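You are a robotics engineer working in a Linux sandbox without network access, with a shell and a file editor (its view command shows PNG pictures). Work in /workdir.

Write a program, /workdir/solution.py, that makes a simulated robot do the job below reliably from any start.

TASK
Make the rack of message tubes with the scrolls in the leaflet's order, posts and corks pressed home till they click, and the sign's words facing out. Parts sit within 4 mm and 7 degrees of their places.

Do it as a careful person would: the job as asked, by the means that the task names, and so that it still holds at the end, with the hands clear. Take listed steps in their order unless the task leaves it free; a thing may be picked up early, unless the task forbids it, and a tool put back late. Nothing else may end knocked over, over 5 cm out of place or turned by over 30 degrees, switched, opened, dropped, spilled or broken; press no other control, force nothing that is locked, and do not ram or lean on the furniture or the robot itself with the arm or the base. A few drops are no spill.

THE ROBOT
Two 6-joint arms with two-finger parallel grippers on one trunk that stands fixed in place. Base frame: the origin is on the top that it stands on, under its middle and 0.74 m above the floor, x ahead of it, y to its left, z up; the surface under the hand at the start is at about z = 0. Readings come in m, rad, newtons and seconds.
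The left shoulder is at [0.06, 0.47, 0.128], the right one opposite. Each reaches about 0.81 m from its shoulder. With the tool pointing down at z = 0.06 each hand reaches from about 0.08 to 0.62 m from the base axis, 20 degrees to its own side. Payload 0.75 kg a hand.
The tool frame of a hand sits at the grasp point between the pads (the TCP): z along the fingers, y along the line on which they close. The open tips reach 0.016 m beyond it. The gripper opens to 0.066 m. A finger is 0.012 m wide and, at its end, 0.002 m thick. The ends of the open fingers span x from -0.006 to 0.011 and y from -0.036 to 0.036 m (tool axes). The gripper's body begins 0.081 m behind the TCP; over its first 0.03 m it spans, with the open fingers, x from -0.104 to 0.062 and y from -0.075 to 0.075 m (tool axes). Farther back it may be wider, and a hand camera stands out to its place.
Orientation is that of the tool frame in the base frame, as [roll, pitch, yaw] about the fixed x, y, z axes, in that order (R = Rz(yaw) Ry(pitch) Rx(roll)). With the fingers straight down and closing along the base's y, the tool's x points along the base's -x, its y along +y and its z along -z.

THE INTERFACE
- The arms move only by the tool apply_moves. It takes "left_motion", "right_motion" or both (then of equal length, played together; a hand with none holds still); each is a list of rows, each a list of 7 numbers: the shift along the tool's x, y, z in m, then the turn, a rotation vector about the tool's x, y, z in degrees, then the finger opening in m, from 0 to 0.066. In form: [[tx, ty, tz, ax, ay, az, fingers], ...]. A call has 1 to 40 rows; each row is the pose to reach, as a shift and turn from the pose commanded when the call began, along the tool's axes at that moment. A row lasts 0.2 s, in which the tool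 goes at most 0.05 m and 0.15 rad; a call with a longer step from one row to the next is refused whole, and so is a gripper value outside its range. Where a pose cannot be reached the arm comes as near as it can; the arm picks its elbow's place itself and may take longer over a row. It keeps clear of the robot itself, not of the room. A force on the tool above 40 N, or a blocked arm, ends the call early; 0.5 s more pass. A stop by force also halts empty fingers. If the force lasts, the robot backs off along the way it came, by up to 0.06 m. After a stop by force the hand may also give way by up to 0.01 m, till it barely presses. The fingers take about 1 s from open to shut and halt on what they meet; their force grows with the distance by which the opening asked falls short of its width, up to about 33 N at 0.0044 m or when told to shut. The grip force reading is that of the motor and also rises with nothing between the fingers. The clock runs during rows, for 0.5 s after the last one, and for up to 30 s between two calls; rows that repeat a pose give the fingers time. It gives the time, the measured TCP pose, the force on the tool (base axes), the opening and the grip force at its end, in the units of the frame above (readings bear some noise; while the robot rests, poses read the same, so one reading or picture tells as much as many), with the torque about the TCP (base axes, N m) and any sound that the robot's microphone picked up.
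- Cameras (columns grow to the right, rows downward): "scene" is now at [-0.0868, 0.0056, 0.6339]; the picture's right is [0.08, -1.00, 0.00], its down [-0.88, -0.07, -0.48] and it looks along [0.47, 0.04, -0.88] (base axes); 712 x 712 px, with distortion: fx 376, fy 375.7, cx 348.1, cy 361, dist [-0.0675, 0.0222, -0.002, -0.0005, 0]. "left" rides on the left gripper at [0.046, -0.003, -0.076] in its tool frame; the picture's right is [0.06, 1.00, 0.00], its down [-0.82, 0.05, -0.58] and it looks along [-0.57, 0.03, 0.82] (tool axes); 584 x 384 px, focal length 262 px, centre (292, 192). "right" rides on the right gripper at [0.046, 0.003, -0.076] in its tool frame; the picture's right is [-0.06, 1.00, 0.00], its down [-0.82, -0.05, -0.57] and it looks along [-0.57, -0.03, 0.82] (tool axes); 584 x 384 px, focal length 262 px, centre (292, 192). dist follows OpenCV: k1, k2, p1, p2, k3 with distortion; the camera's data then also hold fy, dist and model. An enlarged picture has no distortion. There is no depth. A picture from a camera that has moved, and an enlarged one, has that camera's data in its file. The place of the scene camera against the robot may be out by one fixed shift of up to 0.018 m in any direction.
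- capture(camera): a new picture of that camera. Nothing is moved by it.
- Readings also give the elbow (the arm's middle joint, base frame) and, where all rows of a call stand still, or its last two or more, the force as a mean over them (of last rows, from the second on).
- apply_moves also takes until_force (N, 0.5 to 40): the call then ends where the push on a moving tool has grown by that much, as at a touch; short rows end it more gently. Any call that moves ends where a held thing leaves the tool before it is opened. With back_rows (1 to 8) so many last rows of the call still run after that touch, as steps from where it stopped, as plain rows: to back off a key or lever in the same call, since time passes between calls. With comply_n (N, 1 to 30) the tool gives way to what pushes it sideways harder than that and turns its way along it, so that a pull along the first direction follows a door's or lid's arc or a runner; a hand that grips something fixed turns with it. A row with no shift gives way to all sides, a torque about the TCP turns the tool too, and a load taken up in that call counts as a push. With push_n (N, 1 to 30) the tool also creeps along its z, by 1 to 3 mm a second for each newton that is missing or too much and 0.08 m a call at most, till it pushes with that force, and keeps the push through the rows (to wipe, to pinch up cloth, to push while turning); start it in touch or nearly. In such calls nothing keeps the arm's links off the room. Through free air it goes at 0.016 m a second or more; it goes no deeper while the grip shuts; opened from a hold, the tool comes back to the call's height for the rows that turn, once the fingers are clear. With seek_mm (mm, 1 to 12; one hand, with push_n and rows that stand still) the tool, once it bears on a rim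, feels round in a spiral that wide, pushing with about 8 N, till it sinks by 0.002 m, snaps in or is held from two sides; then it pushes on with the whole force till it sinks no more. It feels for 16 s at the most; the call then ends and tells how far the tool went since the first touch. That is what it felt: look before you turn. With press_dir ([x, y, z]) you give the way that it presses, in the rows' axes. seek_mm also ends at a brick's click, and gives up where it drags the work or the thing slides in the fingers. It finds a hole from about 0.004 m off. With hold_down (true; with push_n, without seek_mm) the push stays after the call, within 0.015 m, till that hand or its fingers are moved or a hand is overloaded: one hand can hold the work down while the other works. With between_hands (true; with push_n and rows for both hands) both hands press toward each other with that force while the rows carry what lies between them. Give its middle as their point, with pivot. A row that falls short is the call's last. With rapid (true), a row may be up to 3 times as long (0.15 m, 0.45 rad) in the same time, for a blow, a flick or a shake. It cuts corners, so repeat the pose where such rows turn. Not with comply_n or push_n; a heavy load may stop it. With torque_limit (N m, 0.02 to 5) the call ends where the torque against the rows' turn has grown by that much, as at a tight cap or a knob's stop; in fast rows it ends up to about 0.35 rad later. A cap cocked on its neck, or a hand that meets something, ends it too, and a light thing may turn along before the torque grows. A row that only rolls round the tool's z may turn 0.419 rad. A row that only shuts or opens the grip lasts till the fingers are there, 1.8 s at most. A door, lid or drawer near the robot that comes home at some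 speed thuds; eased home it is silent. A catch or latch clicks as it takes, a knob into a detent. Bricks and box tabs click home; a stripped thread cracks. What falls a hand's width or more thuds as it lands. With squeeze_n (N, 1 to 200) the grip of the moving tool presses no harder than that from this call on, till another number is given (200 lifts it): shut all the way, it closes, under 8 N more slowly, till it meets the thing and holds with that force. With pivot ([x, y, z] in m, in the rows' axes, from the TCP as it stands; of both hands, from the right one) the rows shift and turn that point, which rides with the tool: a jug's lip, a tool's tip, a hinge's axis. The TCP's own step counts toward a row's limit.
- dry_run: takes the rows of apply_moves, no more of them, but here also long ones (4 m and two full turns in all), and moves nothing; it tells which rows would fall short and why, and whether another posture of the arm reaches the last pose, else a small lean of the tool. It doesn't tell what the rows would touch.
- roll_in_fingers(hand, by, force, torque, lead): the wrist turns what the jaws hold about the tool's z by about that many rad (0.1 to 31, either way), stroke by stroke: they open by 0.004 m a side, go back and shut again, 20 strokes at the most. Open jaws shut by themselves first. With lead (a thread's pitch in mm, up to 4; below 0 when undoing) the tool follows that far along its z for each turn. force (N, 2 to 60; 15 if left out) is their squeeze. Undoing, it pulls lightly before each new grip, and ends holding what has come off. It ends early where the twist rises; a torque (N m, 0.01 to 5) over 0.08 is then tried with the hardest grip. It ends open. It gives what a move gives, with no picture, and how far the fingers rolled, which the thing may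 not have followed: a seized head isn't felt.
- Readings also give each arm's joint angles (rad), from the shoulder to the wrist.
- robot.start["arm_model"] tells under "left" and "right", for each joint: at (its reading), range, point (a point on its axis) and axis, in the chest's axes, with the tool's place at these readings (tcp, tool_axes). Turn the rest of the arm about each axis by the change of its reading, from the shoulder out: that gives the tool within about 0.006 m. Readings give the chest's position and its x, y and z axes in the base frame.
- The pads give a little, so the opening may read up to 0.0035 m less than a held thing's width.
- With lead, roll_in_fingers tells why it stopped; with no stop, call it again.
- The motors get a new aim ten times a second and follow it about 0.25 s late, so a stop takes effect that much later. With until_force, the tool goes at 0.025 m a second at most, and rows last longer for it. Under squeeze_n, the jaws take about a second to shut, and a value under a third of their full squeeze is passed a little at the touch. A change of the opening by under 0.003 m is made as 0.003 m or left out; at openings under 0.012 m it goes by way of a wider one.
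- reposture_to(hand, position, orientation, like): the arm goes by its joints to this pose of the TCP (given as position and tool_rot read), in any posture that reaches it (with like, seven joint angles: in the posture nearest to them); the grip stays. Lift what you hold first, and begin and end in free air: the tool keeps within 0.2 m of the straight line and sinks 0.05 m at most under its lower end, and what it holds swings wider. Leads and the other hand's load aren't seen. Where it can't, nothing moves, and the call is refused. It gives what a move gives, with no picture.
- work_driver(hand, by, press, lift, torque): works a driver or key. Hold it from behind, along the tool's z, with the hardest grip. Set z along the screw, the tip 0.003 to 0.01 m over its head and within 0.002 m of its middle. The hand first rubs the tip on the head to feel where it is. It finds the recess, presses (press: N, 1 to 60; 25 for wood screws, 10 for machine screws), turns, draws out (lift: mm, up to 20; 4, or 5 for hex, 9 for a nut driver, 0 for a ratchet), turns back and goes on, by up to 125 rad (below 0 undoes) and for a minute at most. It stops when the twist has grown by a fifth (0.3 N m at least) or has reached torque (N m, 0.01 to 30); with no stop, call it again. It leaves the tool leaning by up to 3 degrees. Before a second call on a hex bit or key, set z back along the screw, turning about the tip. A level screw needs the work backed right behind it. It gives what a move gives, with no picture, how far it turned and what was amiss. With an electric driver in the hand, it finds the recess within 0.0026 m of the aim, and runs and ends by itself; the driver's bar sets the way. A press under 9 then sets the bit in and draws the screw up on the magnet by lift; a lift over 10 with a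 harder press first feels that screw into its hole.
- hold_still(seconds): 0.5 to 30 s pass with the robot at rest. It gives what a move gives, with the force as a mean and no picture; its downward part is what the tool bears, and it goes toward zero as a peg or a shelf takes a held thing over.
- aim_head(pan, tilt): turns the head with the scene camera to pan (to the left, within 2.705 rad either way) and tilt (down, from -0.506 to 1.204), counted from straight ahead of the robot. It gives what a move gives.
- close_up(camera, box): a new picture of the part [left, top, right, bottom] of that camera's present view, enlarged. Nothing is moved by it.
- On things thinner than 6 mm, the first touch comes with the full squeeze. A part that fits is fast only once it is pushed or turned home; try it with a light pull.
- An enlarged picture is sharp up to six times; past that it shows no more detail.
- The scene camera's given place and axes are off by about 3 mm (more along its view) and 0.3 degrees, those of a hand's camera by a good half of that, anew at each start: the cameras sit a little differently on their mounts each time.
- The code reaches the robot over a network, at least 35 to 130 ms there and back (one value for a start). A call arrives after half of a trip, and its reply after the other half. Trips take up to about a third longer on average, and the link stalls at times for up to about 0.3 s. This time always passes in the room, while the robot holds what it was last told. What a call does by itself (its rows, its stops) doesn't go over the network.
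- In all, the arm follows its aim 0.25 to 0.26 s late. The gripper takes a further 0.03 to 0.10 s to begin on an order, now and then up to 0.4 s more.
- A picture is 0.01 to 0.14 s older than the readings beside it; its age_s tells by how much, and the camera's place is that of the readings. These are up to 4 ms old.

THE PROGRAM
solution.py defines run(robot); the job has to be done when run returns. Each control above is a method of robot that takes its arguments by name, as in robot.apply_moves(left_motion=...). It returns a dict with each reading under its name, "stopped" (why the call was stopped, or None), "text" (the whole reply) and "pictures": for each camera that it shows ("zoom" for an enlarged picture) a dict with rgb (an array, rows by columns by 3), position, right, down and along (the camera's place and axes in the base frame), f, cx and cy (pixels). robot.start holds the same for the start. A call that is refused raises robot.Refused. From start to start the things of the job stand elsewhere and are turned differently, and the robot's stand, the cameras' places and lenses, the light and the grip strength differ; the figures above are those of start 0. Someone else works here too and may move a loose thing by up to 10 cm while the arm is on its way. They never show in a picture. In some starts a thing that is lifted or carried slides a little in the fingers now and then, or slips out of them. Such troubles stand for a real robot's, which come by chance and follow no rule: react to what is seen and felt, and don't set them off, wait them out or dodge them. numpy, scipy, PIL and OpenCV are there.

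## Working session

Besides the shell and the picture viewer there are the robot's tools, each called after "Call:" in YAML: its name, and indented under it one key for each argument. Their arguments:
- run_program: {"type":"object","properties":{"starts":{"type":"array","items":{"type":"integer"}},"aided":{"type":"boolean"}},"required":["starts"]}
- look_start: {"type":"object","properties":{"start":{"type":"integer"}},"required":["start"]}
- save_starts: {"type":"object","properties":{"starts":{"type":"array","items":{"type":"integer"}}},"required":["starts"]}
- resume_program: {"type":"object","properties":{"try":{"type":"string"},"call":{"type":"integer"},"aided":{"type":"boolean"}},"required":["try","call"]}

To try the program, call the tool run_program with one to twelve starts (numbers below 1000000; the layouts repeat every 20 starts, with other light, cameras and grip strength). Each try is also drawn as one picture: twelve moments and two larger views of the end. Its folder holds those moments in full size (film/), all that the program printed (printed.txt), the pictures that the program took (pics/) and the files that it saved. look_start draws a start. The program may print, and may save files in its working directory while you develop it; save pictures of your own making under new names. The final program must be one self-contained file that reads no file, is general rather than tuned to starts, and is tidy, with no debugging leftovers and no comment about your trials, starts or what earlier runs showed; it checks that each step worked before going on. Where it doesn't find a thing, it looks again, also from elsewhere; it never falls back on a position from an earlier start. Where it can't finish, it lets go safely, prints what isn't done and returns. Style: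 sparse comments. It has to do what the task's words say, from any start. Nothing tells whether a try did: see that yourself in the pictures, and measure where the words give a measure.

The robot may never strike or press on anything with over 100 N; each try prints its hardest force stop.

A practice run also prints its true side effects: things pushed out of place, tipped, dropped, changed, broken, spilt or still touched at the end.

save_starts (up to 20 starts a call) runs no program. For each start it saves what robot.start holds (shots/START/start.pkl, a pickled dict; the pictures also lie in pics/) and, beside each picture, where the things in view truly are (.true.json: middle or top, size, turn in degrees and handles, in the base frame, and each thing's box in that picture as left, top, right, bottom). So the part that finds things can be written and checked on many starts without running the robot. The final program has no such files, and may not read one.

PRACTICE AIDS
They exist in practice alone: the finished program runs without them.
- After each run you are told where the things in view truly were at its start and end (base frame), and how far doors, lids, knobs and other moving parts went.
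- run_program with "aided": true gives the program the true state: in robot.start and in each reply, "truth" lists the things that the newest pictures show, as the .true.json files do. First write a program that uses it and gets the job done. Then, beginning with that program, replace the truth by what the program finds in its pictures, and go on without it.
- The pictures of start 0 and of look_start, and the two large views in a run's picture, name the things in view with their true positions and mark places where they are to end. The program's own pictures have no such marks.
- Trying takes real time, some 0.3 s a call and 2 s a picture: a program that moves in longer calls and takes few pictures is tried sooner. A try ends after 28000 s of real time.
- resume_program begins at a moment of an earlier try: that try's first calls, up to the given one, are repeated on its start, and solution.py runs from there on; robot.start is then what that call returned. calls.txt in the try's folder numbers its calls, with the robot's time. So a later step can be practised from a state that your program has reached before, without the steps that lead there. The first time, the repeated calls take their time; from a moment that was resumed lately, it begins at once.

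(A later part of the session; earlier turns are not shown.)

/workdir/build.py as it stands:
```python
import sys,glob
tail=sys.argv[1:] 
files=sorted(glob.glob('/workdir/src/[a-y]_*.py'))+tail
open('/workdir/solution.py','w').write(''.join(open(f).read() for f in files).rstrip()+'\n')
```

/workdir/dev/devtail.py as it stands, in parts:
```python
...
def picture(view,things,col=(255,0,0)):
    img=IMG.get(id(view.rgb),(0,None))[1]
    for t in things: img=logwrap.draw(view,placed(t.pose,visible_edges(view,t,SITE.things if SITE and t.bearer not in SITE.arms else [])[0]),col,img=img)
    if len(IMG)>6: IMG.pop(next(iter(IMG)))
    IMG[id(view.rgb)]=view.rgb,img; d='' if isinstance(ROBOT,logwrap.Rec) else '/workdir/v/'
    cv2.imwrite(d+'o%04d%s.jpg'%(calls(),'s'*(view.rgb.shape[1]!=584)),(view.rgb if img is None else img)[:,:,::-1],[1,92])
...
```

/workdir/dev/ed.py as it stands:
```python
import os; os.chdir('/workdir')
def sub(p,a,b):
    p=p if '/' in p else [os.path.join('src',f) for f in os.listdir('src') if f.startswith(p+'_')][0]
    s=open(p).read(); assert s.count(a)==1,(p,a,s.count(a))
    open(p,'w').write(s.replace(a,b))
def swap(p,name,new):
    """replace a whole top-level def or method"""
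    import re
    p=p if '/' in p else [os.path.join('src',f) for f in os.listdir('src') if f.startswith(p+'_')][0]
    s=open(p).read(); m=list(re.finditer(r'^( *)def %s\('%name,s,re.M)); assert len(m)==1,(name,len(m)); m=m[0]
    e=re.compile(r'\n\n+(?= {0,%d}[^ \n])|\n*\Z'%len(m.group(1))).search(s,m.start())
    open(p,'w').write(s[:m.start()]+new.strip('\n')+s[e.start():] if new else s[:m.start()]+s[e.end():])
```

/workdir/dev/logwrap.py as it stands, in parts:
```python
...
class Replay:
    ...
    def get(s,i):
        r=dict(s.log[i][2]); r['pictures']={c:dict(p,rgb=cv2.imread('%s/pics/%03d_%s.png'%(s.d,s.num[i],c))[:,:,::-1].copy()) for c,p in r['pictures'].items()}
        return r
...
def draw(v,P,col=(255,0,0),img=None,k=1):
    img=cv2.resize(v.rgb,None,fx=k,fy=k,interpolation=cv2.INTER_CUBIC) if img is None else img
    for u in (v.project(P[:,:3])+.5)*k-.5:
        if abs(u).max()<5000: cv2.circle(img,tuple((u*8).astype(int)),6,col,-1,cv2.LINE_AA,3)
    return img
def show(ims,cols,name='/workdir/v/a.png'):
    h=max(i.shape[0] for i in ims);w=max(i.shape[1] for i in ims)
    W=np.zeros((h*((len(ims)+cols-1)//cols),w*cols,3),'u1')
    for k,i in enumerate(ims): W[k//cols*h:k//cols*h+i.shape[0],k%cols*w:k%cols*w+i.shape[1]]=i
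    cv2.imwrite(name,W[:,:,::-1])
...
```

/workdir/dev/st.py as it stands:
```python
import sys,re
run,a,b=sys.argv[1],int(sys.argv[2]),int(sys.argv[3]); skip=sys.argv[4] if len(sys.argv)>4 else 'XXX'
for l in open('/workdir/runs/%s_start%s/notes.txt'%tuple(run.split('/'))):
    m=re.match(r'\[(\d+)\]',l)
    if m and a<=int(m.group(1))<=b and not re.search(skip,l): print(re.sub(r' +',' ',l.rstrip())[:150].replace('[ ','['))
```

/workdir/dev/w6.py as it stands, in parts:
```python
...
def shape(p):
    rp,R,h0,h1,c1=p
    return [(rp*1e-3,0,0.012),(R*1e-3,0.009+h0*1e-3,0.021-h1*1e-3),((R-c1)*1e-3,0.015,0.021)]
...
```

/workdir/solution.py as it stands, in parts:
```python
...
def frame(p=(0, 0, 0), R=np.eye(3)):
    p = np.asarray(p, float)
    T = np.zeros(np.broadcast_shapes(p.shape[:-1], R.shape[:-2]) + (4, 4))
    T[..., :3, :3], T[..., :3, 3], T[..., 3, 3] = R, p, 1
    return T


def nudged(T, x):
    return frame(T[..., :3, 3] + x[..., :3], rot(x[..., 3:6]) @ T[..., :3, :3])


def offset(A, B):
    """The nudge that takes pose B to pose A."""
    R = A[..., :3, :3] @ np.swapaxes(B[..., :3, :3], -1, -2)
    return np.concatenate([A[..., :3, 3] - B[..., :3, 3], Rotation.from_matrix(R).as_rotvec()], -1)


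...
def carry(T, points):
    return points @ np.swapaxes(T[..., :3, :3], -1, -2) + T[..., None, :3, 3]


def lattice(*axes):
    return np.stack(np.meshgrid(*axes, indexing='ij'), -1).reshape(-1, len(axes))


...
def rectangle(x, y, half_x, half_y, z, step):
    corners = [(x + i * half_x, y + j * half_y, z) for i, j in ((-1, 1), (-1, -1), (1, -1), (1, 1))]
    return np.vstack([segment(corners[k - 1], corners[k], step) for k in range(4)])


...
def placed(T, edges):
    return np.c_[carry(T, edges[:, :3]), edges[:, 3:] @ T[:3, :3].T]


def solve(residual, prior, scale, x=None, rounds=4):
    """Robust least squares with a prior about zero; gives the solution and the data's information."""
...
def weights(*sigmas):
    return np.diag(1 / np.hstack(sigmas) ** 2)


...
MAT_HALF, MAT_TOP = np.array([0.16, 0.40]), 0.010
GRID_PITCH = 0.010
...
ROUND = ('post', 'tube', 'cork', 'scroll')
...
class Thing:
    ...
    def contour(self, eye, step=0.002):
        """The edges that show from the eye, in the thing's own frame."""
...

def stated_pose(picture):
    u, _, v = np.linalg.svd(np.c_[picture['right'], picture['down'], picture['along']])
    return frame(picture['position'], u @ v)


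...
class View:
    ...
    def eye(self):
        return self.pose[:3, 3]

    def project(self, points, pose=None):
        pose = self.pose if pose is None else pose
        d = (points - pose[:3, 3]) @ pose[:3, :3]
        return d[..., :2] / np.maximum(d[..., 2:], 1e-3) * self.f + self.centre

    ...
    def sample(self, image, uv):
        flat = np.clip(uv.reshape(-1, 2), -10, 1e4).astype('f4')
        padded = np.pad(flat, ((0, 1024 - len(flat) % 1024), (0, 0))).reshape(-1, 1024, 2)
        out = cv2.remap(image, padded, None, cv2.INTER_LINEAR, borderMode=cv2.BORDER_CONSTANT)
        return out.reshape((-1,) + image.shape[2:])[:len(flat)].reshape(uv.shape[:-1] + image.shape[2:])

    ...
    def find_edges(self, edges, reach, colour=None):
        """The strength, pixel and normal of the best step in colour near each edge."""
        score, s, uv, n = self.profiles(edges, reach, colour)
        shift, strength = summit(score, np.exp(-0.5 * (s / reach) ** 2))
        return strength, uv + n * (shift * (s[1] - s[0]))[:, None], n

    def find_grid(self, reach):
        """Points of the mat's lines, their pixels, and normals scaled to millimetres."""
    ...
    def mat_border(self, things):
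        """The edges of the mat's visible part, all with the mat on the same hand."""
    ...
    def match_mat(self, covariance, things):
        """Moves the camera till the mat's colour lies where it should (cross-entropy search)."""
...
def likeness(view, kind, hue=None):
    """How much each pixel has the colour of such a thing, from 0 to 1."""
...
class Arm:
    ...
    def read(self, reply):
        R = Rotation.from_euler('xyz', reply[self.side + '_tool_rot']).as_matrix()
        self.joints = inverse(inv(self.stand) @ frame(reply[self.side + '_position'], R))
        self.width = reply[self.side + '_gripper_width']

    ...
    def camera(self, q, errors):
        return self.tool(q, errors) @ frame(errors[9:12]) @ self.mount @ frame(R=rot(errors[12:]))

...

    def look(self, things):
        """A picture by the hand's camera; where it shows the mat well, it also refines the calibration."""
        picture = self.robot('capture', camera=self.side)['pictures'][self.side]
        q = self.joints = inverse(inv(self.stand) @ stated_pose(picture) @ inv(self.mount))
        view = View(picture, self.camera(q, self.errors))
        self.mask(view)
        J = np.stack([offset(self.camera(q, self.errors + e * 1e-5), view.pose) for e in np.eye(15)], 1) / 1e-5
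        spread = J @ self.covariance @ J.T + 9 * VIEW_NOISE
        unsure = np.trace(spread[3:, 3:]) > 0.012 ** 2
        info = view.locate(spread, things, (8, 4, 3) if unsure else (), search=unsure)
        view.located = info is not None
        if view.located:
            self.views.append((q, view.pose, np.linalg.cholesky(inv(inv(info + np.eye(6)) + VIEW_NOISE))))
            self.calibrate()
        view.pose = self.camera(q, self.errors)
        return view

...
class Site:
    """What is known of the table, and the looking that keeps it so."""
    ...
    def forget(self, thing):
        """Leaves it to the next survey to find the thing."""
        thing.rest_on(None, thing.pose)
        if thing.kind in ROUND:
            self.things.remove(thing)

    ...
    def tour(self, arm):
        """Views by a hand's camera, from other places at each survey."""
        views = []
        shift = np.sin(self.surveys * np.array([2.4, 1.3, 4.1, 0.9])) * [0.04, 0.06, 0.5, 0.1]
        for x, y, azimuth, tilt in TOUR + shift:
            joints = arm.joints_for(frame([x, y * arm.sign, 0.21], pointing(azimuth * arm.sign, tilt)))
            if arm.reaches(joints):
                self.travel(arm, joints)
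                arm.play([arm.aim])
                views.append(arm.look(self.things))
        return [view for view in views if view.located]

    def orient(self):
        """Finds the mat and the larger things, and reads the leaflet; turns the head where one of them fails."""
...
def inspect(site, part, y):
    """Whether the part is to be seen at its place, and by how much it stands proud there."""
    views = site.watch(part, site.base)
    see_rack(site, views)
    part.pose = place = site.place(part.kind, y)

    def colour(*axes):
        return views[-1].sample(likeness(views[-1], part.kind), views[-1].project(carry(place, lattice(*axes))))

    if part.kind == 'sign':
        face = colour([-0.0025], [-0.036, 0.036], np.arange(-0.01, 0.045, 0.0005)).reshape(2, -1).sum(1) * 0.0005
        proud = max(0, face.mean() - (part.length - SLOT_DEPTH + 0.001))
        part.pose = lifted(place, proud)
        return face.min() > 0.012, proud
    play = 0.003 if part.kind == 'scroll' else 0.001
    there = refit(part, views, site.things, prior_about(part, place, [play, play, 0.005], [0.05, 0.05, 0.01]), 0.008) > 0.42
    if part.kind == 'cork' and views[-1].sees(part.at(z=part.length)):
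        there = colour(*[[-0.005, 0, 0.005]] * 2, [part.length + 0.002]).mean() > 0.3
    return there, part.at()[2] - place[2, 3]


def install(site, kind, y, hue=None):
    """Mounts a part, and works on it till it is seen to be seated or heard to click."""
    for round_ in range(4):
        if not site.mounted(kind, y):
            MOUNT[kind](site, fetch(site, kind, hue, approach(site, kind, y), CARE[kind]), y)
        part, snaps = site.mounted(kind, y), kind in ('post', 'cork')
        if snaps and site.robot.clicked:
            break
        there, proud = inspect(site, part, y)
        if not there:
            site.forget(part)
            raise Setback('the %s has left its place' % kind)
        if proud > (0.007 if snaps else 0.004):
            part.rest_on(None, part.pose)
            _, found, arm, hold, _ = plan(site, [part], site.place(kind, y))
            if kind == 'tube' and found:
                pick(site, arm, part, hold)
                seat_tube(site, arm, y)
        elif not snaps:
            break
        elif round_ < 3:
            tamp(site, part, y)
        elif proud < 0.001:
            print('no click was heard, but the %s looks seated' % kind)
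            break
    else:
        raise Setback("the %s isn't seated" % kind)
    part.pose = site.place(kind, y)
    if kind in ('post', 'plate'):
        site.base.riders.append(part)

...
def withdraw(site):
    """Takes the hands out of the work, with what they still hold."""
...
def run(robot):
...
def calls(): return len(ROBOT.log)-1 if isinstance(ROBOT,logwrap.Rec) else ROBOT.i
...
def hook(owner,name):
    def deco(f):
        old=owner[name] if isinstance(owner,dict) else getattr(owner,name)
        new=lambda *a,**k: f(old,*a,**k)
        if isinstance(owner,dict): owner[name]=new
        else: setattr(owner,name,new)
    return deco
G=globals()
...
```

```bash
cd /workdir && python3 dev/st.py 021/15 136 200 'sink|grip|ENDS|block|sign|plate'; python3 dev/st.py 021/13 95 115 'sink|grip|ENDS|block|sign|plate';  python3 dev/st.py 021/14 440 461 'sink|grip|ENDS|block|sign|plate'; ls runs/021_start15/o01[3-6]*
```

```text
[137] peck [0.5 -0.5 3.3 -5.1 -3.8 2.3] push 3.2
[137] ENTERED 0
[141] fit post r4 [0.1 0. -0.2 5.9 6.6 -0. ] 0.692
[141] fit post r12 [0.3 -0.2 -0.3 5.6 7.4 -0. ] 0.692
[141] fit base r5 [0.2 -0.2 -0. -0.4 -1.2 -0.4] 0.732
[141] ENTER post left tilt 18
[142] peck [0.7 0.3 -0.5 -2.8 1.8 2. ] push -0.3
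[143] peck [0.5 -0.1 -0.9 -0.1 2.1 2.3] push -1.7
[144] peck [1. -1.9 3.3 -10.8 -8.7 3.2] push 3.2
[145] peck [0.3 -1.3 2.2 -9.6 -1.8 0.4] push 2.4
[146] ENTERED 1
[147] bear 4 [-1.6 2. -10.6 7. 5.4 0.6] F [-1.7, 2.6, 8.0]
[148] bear 9 [-1.7 1.9 -10.8 5.2 8. 1.6] F [0.5, 0.2, 16.6]
[149] bear 14 [-2.1 1.9 -11.4 3.1 11.8 5.3] F [-1.4, 2.2, 16.7]
[150] bear 17 [-2.3 2. -11.7 3.9 11.2 4.5] F [6.1, -7.1, 21.5]
[150] LETGO post [-2.3 2. -4.7]
[155] fit base r5 [0.7 -0.1 0.3 0.7 -1. -6.2] 0.644
[155] fit post r8 [0.7 -0.1 -2.1 7.5 32. 0. ] 0.316
[155] INSPECT post 0 -2.08
[155] SETBACK the post has left its place
[155] RECOVER
[194] fit base r5 [-0.1 -0. 0.1 -0.6 -1.8 -1.2] 0.938
[194] fit tube r5 [0. -0.1 0.1 -0.2 0.1 0. ] 0.666
[194] fit tube r5 [0.1 1. -0.3 41. -2. 20.7] 0.394
[194] fit tube r5 [0.3 0.1 -0.3 8.6 0.1 9.6] 0.416
[194] fit tube r5 [1.7 0.2 -0.9 -0.4 -1.2 0. ] 0.462
[194] fit tube r5 [2.6 1.4 -2.2 -2.2 -0.8 -0. ] 0.384
[194] fit post r5 [-0.3 -0.1 0. 6.7 27.8 11.1] 0.8
[194] fit cork r5 [0.4 -0.3 -0.3 0.3 -1.5 0. ] 0.866
[194] fit cork r5 [0.1 -0.2 -0.1 -0.9 -0.9 0. ] 0.759
[194] fit cork r5 [-0.2 -0.2 0.3 0.7 -1.1 -0. ] 0.676
[194] fit cork r5 [0.7 -0.4 0. 0.6 -0.6 0. ] 0.553
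[194] fit cork r5 [0.6 -0.6 0.1 -0. -0.1 0. ] 0.653
[194] fit tube r3 [0.1 0.2 -0.3 -1.1 0. -1.9] 0.378
[194] fit tube r3 [-0.1 -2.3 -0. -4.8 -0. -0.3] 0.41
[194] fit tube r3 [-0.3 -0.3 0.5 -1.5 0.2 -3.6] 0.396
[194] fit tube r3 [0.3 2.6 -0.4 -8.3 0.3 -2.6] 0.37
[194] fit tube r3 [1.9 0.5 -2.2 -1.7 1.1 -0. ] 0.43
[194] fit tube r3 [2.2 0.7 -0.7 -2.9 -2.5 -0. ] 0.446
[194] SURVEY t[-19 188 52]:1.13 t[143 115 52]:0.89 p[-181 292 13]:1.29 c[137 -213 20]:1.33 c[6 -379 20]:1.31 c[-48 304 21]:1.30 c[145 236 20]:1.10 c
[194] PLAN post cost 1.07 left from [18.4 112.1 35.1] up 1.0 pitch 0 goal cpu 0.1
[199] fit post r7 [2.7 0.4 -0.1 -0.4 0. 0. ] 0.44
[95] peck [-0.4 0.6 1.5 -3.3 -0.3 0.3] push 3.1
[96] peck [0.9 -0.5 1.5 -4. 1.6 0.6] push -0.0
[97] ENTERED 0
[101] fit post r4 [0.1 -0.4 0.4 -1.3 -0.9 -0. ] 0.198
[101] fit post r12 [-0.4 0.8 -1.1 95.3 31.3 0.3] 0.218
[101] fit post r12 [-0.9 8.8 -3.7 52.4 18.8 0.2] 0.283
[101] fit post r12 [1.4 -3.3 6.2 -14.1 -7.8 -1.1] 0.216
[101] fit post r12 [-1.7 7.4 -3.5 95. 36.9 -2.3] 0.204
[101] fit post r12 [2. -5.6 5.9 -49.2 -16. 1.8] 0.211
[101] fit base r5 [-0.1 -0.1 0.3 0.1 -1.3 0.3] 0.816
[101] ENTER post left tilt 11
[102] peck [1.6 0.1 -0.4 0.9 -0.4 -4.1] push -2.1
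[103] peck [1.3 -0.2 0.3 0.3 1.2 -2.4] push -2.0
[104] peck [0.9 0.5 -2. -3.9 -2.2 -2.3] push -0.0
[105] ENTERED 1
[106] bear 4 [-1.1 3.7 -12.4 9.4 5.2 -0.2] F [-1.5, 2.8, 7.2]
[107] bear 9 [-1.2 3.8 -12.8 12. 4. 1.3] F [-12.2, 13.1, 12.2]
[108] bear 14 [-1.2 3.7 -13.8 13.1 1.1 -1.1] F [-1.4, 0.6, 16.5]
[109] bear 17 [-1.3 3.7 -14.2 13.8 -0.8 -2.7] F [4.5, -5.3, 22.9]
[109] LETGO post [-1.3 3.7 -7.2]
[114] fit base r5 [0.2 -0.2 0.1 0.2 -1.5 -0.7] 0.755
[114] fit post r8 [-0.1 0.9 0.7 -7.7 -9.1 -0. ] 0.203
[114] INSPECT post 0 0.702
[114] SETBACK the post has left its place
[114] RECOVER
[440] fit cork r7 [-0.7 -0.1 0.7 -0.3 -0.7 -0. ] 0.793
[440] fit cork r7 [3.3 -0.6 0. 0.2 0.5 0. ] 0.246
[449] fit cork r4 [-0.6 -0.3 -0.2 -6.8 1.4 0. ] 0.668
[449] fit cork r12 [-0. -0.1 -0. -13.8 2.5 0. ] 0.676
[449] fit base r5 [0.3 0. 0.1 -1.8 1. -1.4] 0.717
[449] fit tube r4 [-0.5 -0.7 0.1 5.6 -8.1 0. ] 0.68
[449] ENTER cork left tilt 12
[450] peck [-0.2 -0.9 -1.1 -0.9 2.2 -7.4] push -2.1
[451] peck [-0.8 0.3 -1.9 0.8 1. -1.9] push -14.3
[452] peck [-0.8 -0.2 0.3 -5.3 -0.7 -3.8] push 2.6
[453] ENTERED 1
[454] bear 4 [0. 1.8 -8.2 6.4 2.9 -0.9] F [-14.2, 14.6, 0.5]
[455] bear 7 [1.5 1.2 -8.5 8.6 -6.3 -2.1] F [6.2, -8.2, 14.7]
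[455] LETGO cork [1.4 1.2 -1.5]
[460] fit base r5 [-0.3 0. 0.5 -2. 1.2 -0.4] 0.725
[460] fit cork r8 [-0.4 -0.7 1.4 9. -35.6 0.1] 0.678
[460] INSPECT cork 0 1.37
[460] SETBACK the cork has left its place
[460] RECOVER
runs/021_start15/o0132.jpg
runs/021_start15/o0132s.jpg
runs/021_start15/o0141.jpg
runs/021_start15/o0141s.jpg
runs/021_start15/o0155.jpg
runs/021_start15/o0155s.jpg
```

```bash
cd /workdir && cat > dev/pics.py <<'E'
import cv2,sys,glob
sys.path.insert(0,'/workdir/dev'); import logwrap
ims=[]
for a in sys.argv[1:]:
    d,ns=a.split(':'); d=glob.glob('/workdir/runs/%s_start%s'%tuple(d.split('/')))[0]; fs=sorted(glob.glob(d+'/o*.jpg'))
    for n in ns.split(','):
        f=fs[int(n)] if n[0]=='-' else d+'/o%04d%s.jpg'%(int(n.rstrip('s')),'s'*n.endswith('s'))
        im=cv2.imread(f)[:,:,::-1]
        if im.shape[:2]==(384,584): im=im[:,100:484]
        if im.shape[1]<800: im=cv2.resize(im,(400,400),interpolation=cv2.INTER_AREA)
        ims.append(im)
logwrap.show(ims,min(4,len(ims)) if ims[0].shape[1]<800 else 1)
E
python3 dev/pics.py 021/15:141,141s,155,155s 021/13:101,101s,114,114s 021/14:460,460s
```

```text
(no output)
```

View /workdir/v/a.png

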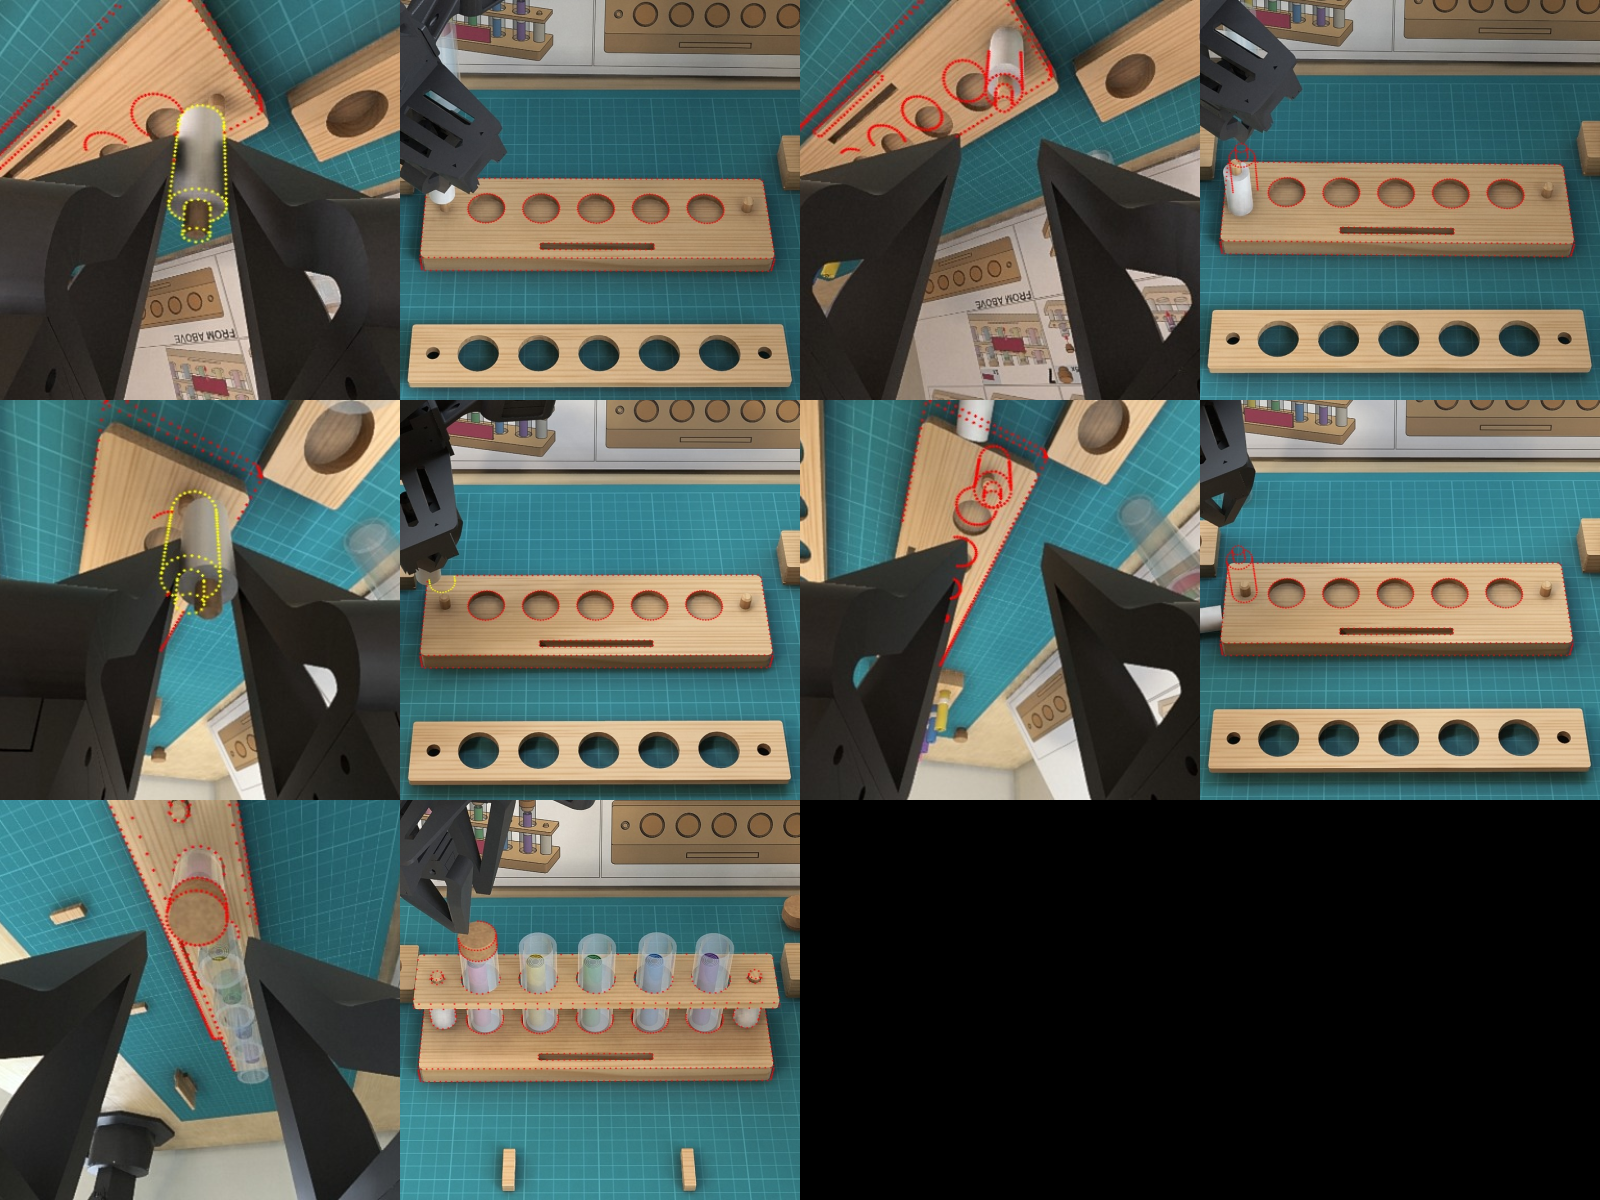

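```bash
cd /workdir && export OMP_NUM_THREADS=1 OPENBLAS_NUM_THREADS=1; cat > dev/x5.py <<'E'
import sys; sys.path.insert(0,'/workdir/dev')
d=sys.argv[1]; stop=int(sys.argv[2])
exec(open(d+'/solution.py').read())
G['picture']=lambda *a,**k:None
ims=[]
@hook(View,'locate')
def _(old,s,cov,things,*a,**k):
    b=s.pose; r=old(s,cov,things,*a,**k)
    if s.size[0]==584:
        print(calls(),'search' if k.get('search') else '      ','sd',np.sqrt(np.diag(cov))*1e3,'moved',offset(s.pose,b)*1e3,'ok' if r is not None else 'FAIL', 'sdfit',np.sqrt(np.diag(inv(r+np.eye(6))))*1e3 if r is not None else '')
        if len(ims)<6:
            P=np.vstack([rectangle(0,0,*MAT_HALF,MAT_TOP,.004)]+[placed(t.pose,t.contour(s.eye)) for t in things if t.kind not in ROUND])
            ims.append(logwrap.draw(s,P))
    return r
@hook(Arm,'calibrate')
def _(old,s):
    old(s); print('      err',s.side[0],s.errors*1e3)
try: run(logwrap.Replay(d,stop))
except logwrap.Done as e: pass
logwrap.show(ims,3)
E
python3 dev/x5.py runs/021_start15 60 | grep -v "err r" | cut -c1-190 | sed 's/  */ /g' | head -28
```

```text
12 search sd [11.3 11.2 10.7 53. 51.8 52.6] moved [ 15.7 2.5 -5.4 65.7 -41.8 -32. ] ok sdfit [0.3 0.2 0.1 0.6 1.2 0.3]
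 err l [ 1.5 9.8 0.7 73.5 15. 27.7 7.8 -4.9 -0. -0.5 -0.3 -0. -0.1 0.4 0.8]
15 sd [1. 2. 1.1 2.8 3. 2.2] moved [-0.7 1. 0.6 -1.1 -2.9 0.1] ok sdfit [1.2 0.6 0.7 1.8 4.8 0.7]
 err l [ 9.8 2.2 3.1 70.4 17.9 35.9 6.7 -7.2 -1.9 -0.8 -0.9 0.1 -2.1 2.8 2.7]
18 sd [2.8 2.7 1. 5.5 4.7 4.7] moved [ 6.8 -3.8 -0.1 7. 12.8 -5. ] ok sdfit [0.3 0.2 0.2 1. 0.8 0.4]
 err l [ 12.9 2.3 8.3 73.7 22.4 39.9 8. -13.7 0.8 0.1 3.5 1.2 -4.6 -4.5 -3.9]
21 sd [1.1 0.9 0.6 3. 2.7 2.2] moved [ 2.4 0.7 0.2 -3.8 -1.9 -0.8] ok sdfit [0.3 0.5 0.2 1.7 1.1 0.4]
 err l [ 13.3 5.3 3.8 74.2 22.3 40.1 8. -11.9 4.9 1. 2.1 5.3 -3. -4.7 -3.6]
24 sd [0.8 0.7 0.6 2.7 2.4 2.1] moved [0. 0. 0. 0. 0. 0.] FAIL sdfit 
28 search sd [11.1 11.2 10.3 52.4 52.4 52.6] moved [10.8 0.4 1.3 71.7 49.9 -5.6] ok sdfit [0.2 0.2 0.1 0.5 0.8 0.2]
31 sd [0.9 2. 1.3 3. 2.9 3. ] moved [-0.1 -0.9 0.1 0.6 1. -1. ] ok sdfit [0.5 0.2 0.2 0.7 1.9 0.3]
34 sd [2.8 2.5 0.9 5.6 4.6 3.8] moved [0. 0. 0. 0. 0. 0.] FAIL sdfit 
37 sd [2.3 2.6 0.6 4.5 5.2 2.2] moved [ 1.5 -1.1 0. -0.5 3.8 0.3] ok sdfit [0.3 0.5 0.2 1.9 1.1 0.4]
40 sd [0.9 1. 0.6 3.3 2.7 2.2] moved [-0.2 -0.4 0.2 0.9 -0.5 -0.4] ok sdfit [0.2 0.2 0.1 0.7 0.7 0.3]
44 sd [1.4 1. 0.7 3. 2.7 2.9] moved [0. 0. 0. 0. 0. 0.] FAIL sdfit 
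49 sd [0.9 0.9 0.7 2.6 2.4 2.5] moved [ 2.4 -3.8 -2.5 -1.6 0.8 -6.1] ok sdfit [0.6 0.4 0.3 2.1 4.4 0.9]
 err l [ 16.2 -0.2 -9.9 74.5 39.7 43.1 7.9 -13.3 -2.1 0.9 1.5 4.8 -2.8 -3.2 -2.3]
54 sd [1. 0.8 0.7 2.7 2.7 2.4] moved [0. 0. 0. 0. 0. 0.] FAIL sdfit 
59 sd [0.7 0.7 0.7 2.3 2.3 2.3] moved [ 0.3 -1.5 -1.5 4.3 0.8 1.7] ok sdfit [0.6 0.4 0.3 2.2 4.6 1. ]
 err l [ 17.1 -2.4 -9. 75.1 40. 43.6 7.6 -14. -3.2 0.7 1.2 4.5 -2.4 -2.5 -1.7]
```

View /workdir/v/a.png

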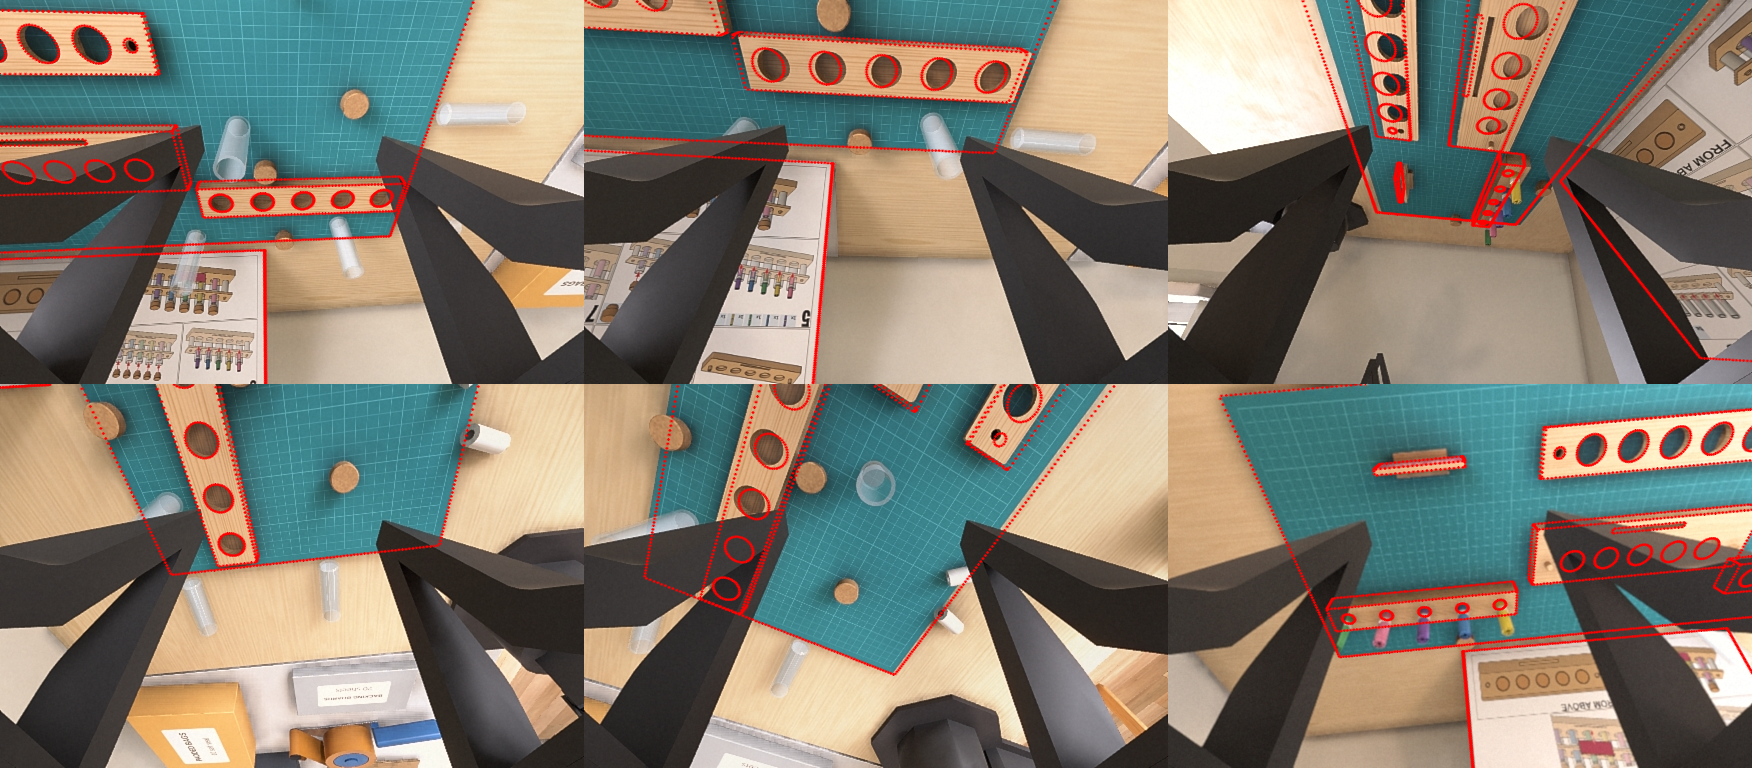

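```bash
cd /workdir && export OMP_NUM_THREADS=1 OPENBLAS_NUM_THREADS=1; python3 - <<'E'
exec(open('/workdir/dev/ed.py').read())
swap('c','locate','''
    def miscount(self, things):
        """The shift by whole lines of the grid that lays the mat's border best on the picture."""
        edges = self.mat_border(things)
        shifts = lattice([0, -1, 1], [0, -1, 1], [0]) * GRID_PITCH
        agree = np.array([(self.find_edges(edges - np.r_[shift, 0, 0, 0], 2, OFF_MAT)[0] > 0.06).sum() for shift in shifts])
        return shifts[np.argmax(agree) if agree.max() > 1.15 * agree[0] + 8 else 0]

    def locate(self, covariance, things, border_reaches=()):
        """Finds the camera's pose from the mat; gives the fit's information, or None if it is poor."""
        start, prior = self.pose, inv(covariance)
        x = np.zeros(6)

        def misfit(x):
            return ((self.project(P, nudged(start, x)) - q) * n).sum(1)

        for reach in border_reaches:
            edges = self.mat_border(things)
            strength, q, n = self.find_edges(edges, reach, OFF_MAT)
            P, q, n = (a[strength > 0.06] for a in (edges[:, :3], q, n))
            x, _ = solve(misfit, prior, reach / 2, x)
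            self.pose = nudged(start, x)
        for reach in (2.5, 1.5, 1, 1):
            P, q, n = self.find_grid(reach)
            x, info = solve(misfit, prior, reach / 2, x)
            self.pose = nudged(start, x)
        if len(P) > 80 and np.mean(abs(misfit(x)) < 0.5) > 0.84:
            shift = self.miscount(things)
            if border_reaches or not shift.any():
                self.pose = frame(shift) @ self.pose
                return info
        self.pose = start
        return None
''')
sub('c','def stated_pose(','''# The step in red, green and blue from the mat to what lies beside or on it.
OFF_MAT = np.array([-1, 0.5, 0.5])


def stated_pose(''')
sub('e',"def look(self, things):","def look(self, things, wide=False):")
sub('e',"""        unsure = np.trace(spread[3:, 3:]) > 0.012 ** 2
        info = view.locate(spread, things, (8, 4, 3) if unsure else (), search=unsure)
""","""        if np.trace(spread[3:, 3:]) > 0.012 ** 2:
            view.match_mat(spread, things)
            wide = True
        info = view.locate(spread + wide * inv(weights([0.004] * 3, [0.008] * 3)), things, (12, 6, 3) * wide)
""")
sub('g',"views.append(arm.look(self.things))","views.append(arm.look(self.things, wide=True))")
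sub('i',"""    def colour(*axes):
        return views[-1].sample(likeness(views[-1], part.kind), views[-1].project(carry(place, lattice(*axes))))
""","""    def colour(kind, *axes):
        return views[-1].sample(likeness(views[-1], kind), views[-1].project(carry(place, lattice(*axes))))
""")
sub('i',"colour([-0.0025]","colour('sign', [-0.0025]")
sub('i',"colour(*[[-0.005, 0, 0.005]] * 2, [part.length + 0.002]).mean() > 0.3","colour('wood', *[[-0.005, 0, 0.005]] * 2, [part.length + 0.002]).mean() > 0.25")
sub('i',"""        if not there:
            site.forget(part)""","""        if not there:
            withdraw(site)
            there, proud = inspect(site, part, y)
        if not there:
            site.forget(part)""")
sub('i',"elif proud < 0.001:","elif abs(proud) < 0.0015:")
E
python3 build.py dev/devtail.py
cat > dev/x6.py <<'E'
import sys; sys.path.insert(0,'/workdir/dev')
exec(open('/workdir/solution.py').read())
G['picture']=lambda *a,**k:None
out=[]
@hook(View,'miscount')
def _(old,s,t):
    r=old(s,t)
    if r.any(): out.append('ALIAS%s'%(r[:2]*100))
    return r
@hook(Arm,'look')
def _(old,s,*a,**k):
    b=s.errors; v=old(s,*a,**k); d=offset(v.pose,s.camera(s.joints,b))
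    out.append('%s%.0f'%(s.side[0],norm(d[:3])*1e3) if v.located else 'x'); return v
for d in sys.argv[1:]:
    out.clear(); ROBOT=logwrap.Replay(d,41); site=Site(ROBOT); site.orient()
    try:
        for a in site.arms: site.tour(a)
    except logwrap.Done: pass
    print(d[5:],' '.join(out),'| res',[round(float(np.sqrt(np.mean([(offset(a.camera(q,a.errors),T)@R)**2 for q,T,R in a.views]))),1) for a in site.arms],'cam',[round(norm(a.errors[9:12])*1e3,1) for a in site.arms])
E
(python3 dev/x6.py runs/019_start* > /tmp/a.txt &  python3 dev/x6.py runs/02[01]_start* > /tmp/b.txt; wait); cat /tmp/a.txt /tmp/b.txt;  python3 dev/st.py 021/12 120 330 'sink|grip|ENDS|r5 |r3 |r12|r4|LETGO'
```

```text
019_start0 l17 l1 l2 l1 l0 r15 r3 r4 r0 r0 | res [0.8, 0.5] cam [np.float64(1.9), np.float64(2.0)]
019_start2 l6 l1 l1 l1 l0 r6 r2 r4 r0 r0 | res [0.7, 0.5] cam [np.float64(1.5), np.float64(3.0)]
019_start3 l10 l1 x l1 l1 r11 r2 r2 r0 r0 | res [0.9, 0.4] cam [np.float64(2.5), np.float64(2.3)]
019_start4 l8 l2 x l2 l0 r11 r2 r3 r0 r1 | res [0.4, 0.6] cam [np.float64(1.2), np.float64(3.9)]
019_start5 l17 l2 l2 l0 l0 r12 r2 r1 r0 r0 | res [0.9, 0.6] cam [np.float64(1.2), np.float64(1.5)]
019_start6 l6 l1 l5 l0 l0 r12 r1 x r1 r0 | res [0.3, 0.4] cam [np.float64(4.4), np.float64(0.8)]
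019_start7 l7 l2 l1 l0 l0 r9 r1 r1 r0 r0 | res [0.5, 0.5] cam [np.float64(1.9), np.float64(1.1)]
019_start8 l23 l2 l3 l0 l0 r15 r1 r2 r1 r0 | res [0.8, 0.5] cam [np.float64(1.3), np.float64(2.0)]
020_start10 l9 l1 l2 l0 l0 r11 r0 r1 r1 r0 | res [0.6, 0.4] cam [np.float64(1.9), np.float64(3.8)]
020_start11 l8 l1 l0 l1 l0 r15 r4 r4 r0 r1 | res [0.5, 0.7] cam [np.float64(1.6), np.float64(4.2)]
021_start12 l17 l1 l2 l0 l0 r8 r0 r3 r1 r0 | res [0.5, 0.7] cam [np.float64(1.6), np.float64(1.5)]
021_start13 l10 l1 l4 l0 l0 x x x r7 r1 | res [0.5, 0.1] cam [np.float64(3.0), np.float64(1.6)]
021_start14 l22 l3 l4 l0 l1 r19 r1 r3 r1 r0 | res [0.7, 0.9] cam [np.float64(3.9), np.float64(3.1)]
021_start15 l17 l3 l2 l0 l0 r11 r1 x r2 r0 | res [0.7, 0.3] cam [np.float64(2.0), np.float64(1.5)]
[120] peck [-0.4 0.5 -0.5 2.3 -1. 4. ] push 0.3
[121] peck [-0.6 1.3 3.6 1.1 -2.5 10.4] push 2.4
[123] peck [-0.4 1.6 3.1 8.9 -3.8 6. ] push 3.7
[123] ENTERED 0
[127] ENTER post right tilt 12
[128] peck [-1. -0.8 -1.2 -2.2 4.6 -2.9] push -0.3
[129] peck [0. 0.3 -0.1 4.6 -1.5 2.7] push 0.8
[130] peck [1.1 0.5 3.9 4.7 -9.2 -5.8] push 4.1
[131] peck [-0.6 0.6 0.1 2.8 -0.4 1.9] push 0.7
[132] ENTERED 1
[133] bear 4 [-0.8 0.4 -9.3 -5.2 5.6 -0. ] F [2.4, 4.0, 9.6]
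[134] bear 9 [-1.6 -0.1 -10.6 -4.6 6.3 1.2] F [6.0, 8.1, 16.0] snap
[137] STEP 3
[137] PLAN none tube
[137] PLAN cork cost 49.8 right from [-95.6 -225.2 22.3] up -0.0 pitch 52 (array([-130., -330., 10.]), 1) cpu 0.8
[141] fit cork r7 [-6.9 -1.4 0. 0. 0.1 9.6] 0.486 unlocated
[141] fit cork r7 [-7. -0.4 -0. 0. -0. -28.2] 0.412 unlocated
[145] SETBACK the fingers missed the cork
[145] RECOVER
[183] SURVEY t[-26 361 52]:0.98 t[94 108 52]:0.95 t[130 213 52]:0.91 c[-4 -178 20]:1.37 c[120 384 21]:1.26 c[34 -388 20]:1.11 c[97 14 20]:1.11 t[15
[183] PLAN none tube
[183] PLAN cork cost 51.2 right from [-96.1 -223.2 22.8] up -0.0 pitch 42 (array([-130., 180., 10.]), 1) cpu 0.8
[187] fit cork r7 [-1.5 -0.1 -0.1 -0.2 -0.3 182.4] 0.472
[187] fit cork r7 [-3.7 0.7 -0. 0.1 -0.2 -110.6] 0.384
[187] SETBACK no room for the right hand with the cork
[188] PLAN cork cost 39.1 right from [-97.7 -223.3 22.7] up -0.0 pitch 90 (array([-14.9, -258.9, 22.5]), 0) cpu 2.1
[192] fit cork r7 [4.6 3. -0. 0.2 -0.1 -149.2] 0.253
[192] fit cork r7 [6.1 -1.8 -0. -0. 0. 32.9] 0.28
[192] SETBACK the cork is not where it was
[192] RECOVER
[221] SURVEY t[-26 361 52]:0.98 t[94 108 53]:0.95 t[130 213 53]:0.91 c[-4 -178 20]:1.37 c[120 383 21]:1.26 c[34 -388 20]:1.11 c[97 14 20]:1.11 t[15
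[221] PLAN none cork
[221] STEP 4 plate 0
[221] PLAN plate cost 0.771 left from [-95.1 0.1 21.4] up 1.0 pitch 12 goal cpu 0.0
[225] fit plate r7 [0. -0.1 0.5 3. 0.9 0.1] 0.881
[234] ENTER plate left tilt 12
[235] peck [0.3 0.4 -0.5 0. -0.8 -2.4] push 0.2
[236] peck [-0.4 0.9 -2.6 -0.8 3.1 -6. ] push -6.3
[237] peck [-0.4 0.5 -0.4 -1. 0.2 -4.6] push 1.2
[239] ENTERED 1
[244] fit plate r8 [-0.6 0.5 0.4 2.1 -8.4 0.8] 0.747
[244] INSPECT plate 1 0.373
[244] STEP 5 tube -0.08
[244] PLAN tube cost 1.04 left from [74.6 260.3 53.6] up 1.0 pitch 32 goal cpu 0.4
[248] fit tube r7 [-2. -0.8 1.1 -1.7 0.5 0. ] 0.515
[248] fit tube r7 [-0.3 -2. 0.7 1.3 -0.1 -0. ] 0.281
[257] ENTER tube left tilt 32
[258] peck [0.8 -0.2 1.5 0.9 -4.8 -1.8] push -7.5
[259] peck [-0.9 1.1 -5.3 6.7 -1.3 -0.7] push -13.7
[260] peck [0.8 0.7 -0.4 3.8 -4.1 -2.1] push -0.2
[261] ENTERED 1
[262] ENTER tube left tilt 31
[263] peck [-0.6 -0.3 0. -0.4 1.7 -0.2] push -0.2
[264] ENTERED 1
[270] fit tube r8 [-0.2 0.3 -0.1 1.3 -3.3 0. ] 0.472
[270] INSPECT tube 1 -0.0505
[270] STEP 6 tube -0.04
[270] PLAN tube cost 0.763 left from [-25.9 361. 52.4] up 1.0 pitch 22 goal cpu 0.3
[274] fit tube r7 [-0.7 0.1 0.2 -1.2 -0.4 0. ] 0.597
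[274] fit tube r7 [0.1 -0.4 0.9 -0.5 0.6 0. ] 0.492
[283] ENTER tube left tilt 22
[284] peck [-1. 0.4 -1. 3.3 2.2 -6.1] push -12.2
[285] peck [-0.6 0.5 1.1 2.6 -1.2 -4.4] push -4.0
[286] peck [-0.8 0.9 -1. 0.6 2.8 -6.9] push -5.0
[290] ENTERED 1
[291] ENTER tube left tilt 22
[292] peck [-0.6 1. -0.5 3.3 2.1 0.8] push 0.1
[293] ENTERED 1
[299] fit tube r8 [-0.1 -0.3 0.2 1.7 -0.9 0. ] 0.513
[299] INSPECT tube 1 0.238
[299] STEP 7 tube 0
[299] PLAN tube cost 0.568 left from [129.9 213. 52.6] up 1.0 pitch 22 goal cpu 0.2
[303] fit tube r7 [-0.7 0.7 -0.2 3. -0.4 -0. ] 0.583
[303] fit tube r7 [-0.1 0.3 0.7 2.7 -0.2 -0. ] 0.495
[312] ENTER tube left tilt 22
[313] peck [-0.7 0.6 -0.1 0.8 0.1 -4.6] push -4.2
[314] peck [-1.1 0.1 -0.2 3.8 2.2 -0.7] push -0.8
[315] peck [0.1 0.7 -0.6 2.3 -3.1 -1.1] push -6.3
[316] ENTERED 1
[317] ENTER tube left tilt 21
[318] peck [0.6 0.7 0. 1. -3.2 2.8] push 1.0
[319] ENTERED 1
[325] fit tube r8 [-0.2 0.4 -0.2 1.2 -3.8 0. ] 0.542
[325] INSPECT tube 1 -0.16
[325] STEP 8 tube 0.04
[325] PLAN tube cost 0.3 left from [157.9 315.1 52.7] up 1.0 pitch 12 goal cpu 0.2
[329] fit tube r7 [-0.5 0.3 -0.6 1.6 -0.5 0. ] 0.435
[329] fit tube r7 [0.2 0.2 0.2 1. -0.7 0. ] 0.372
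```

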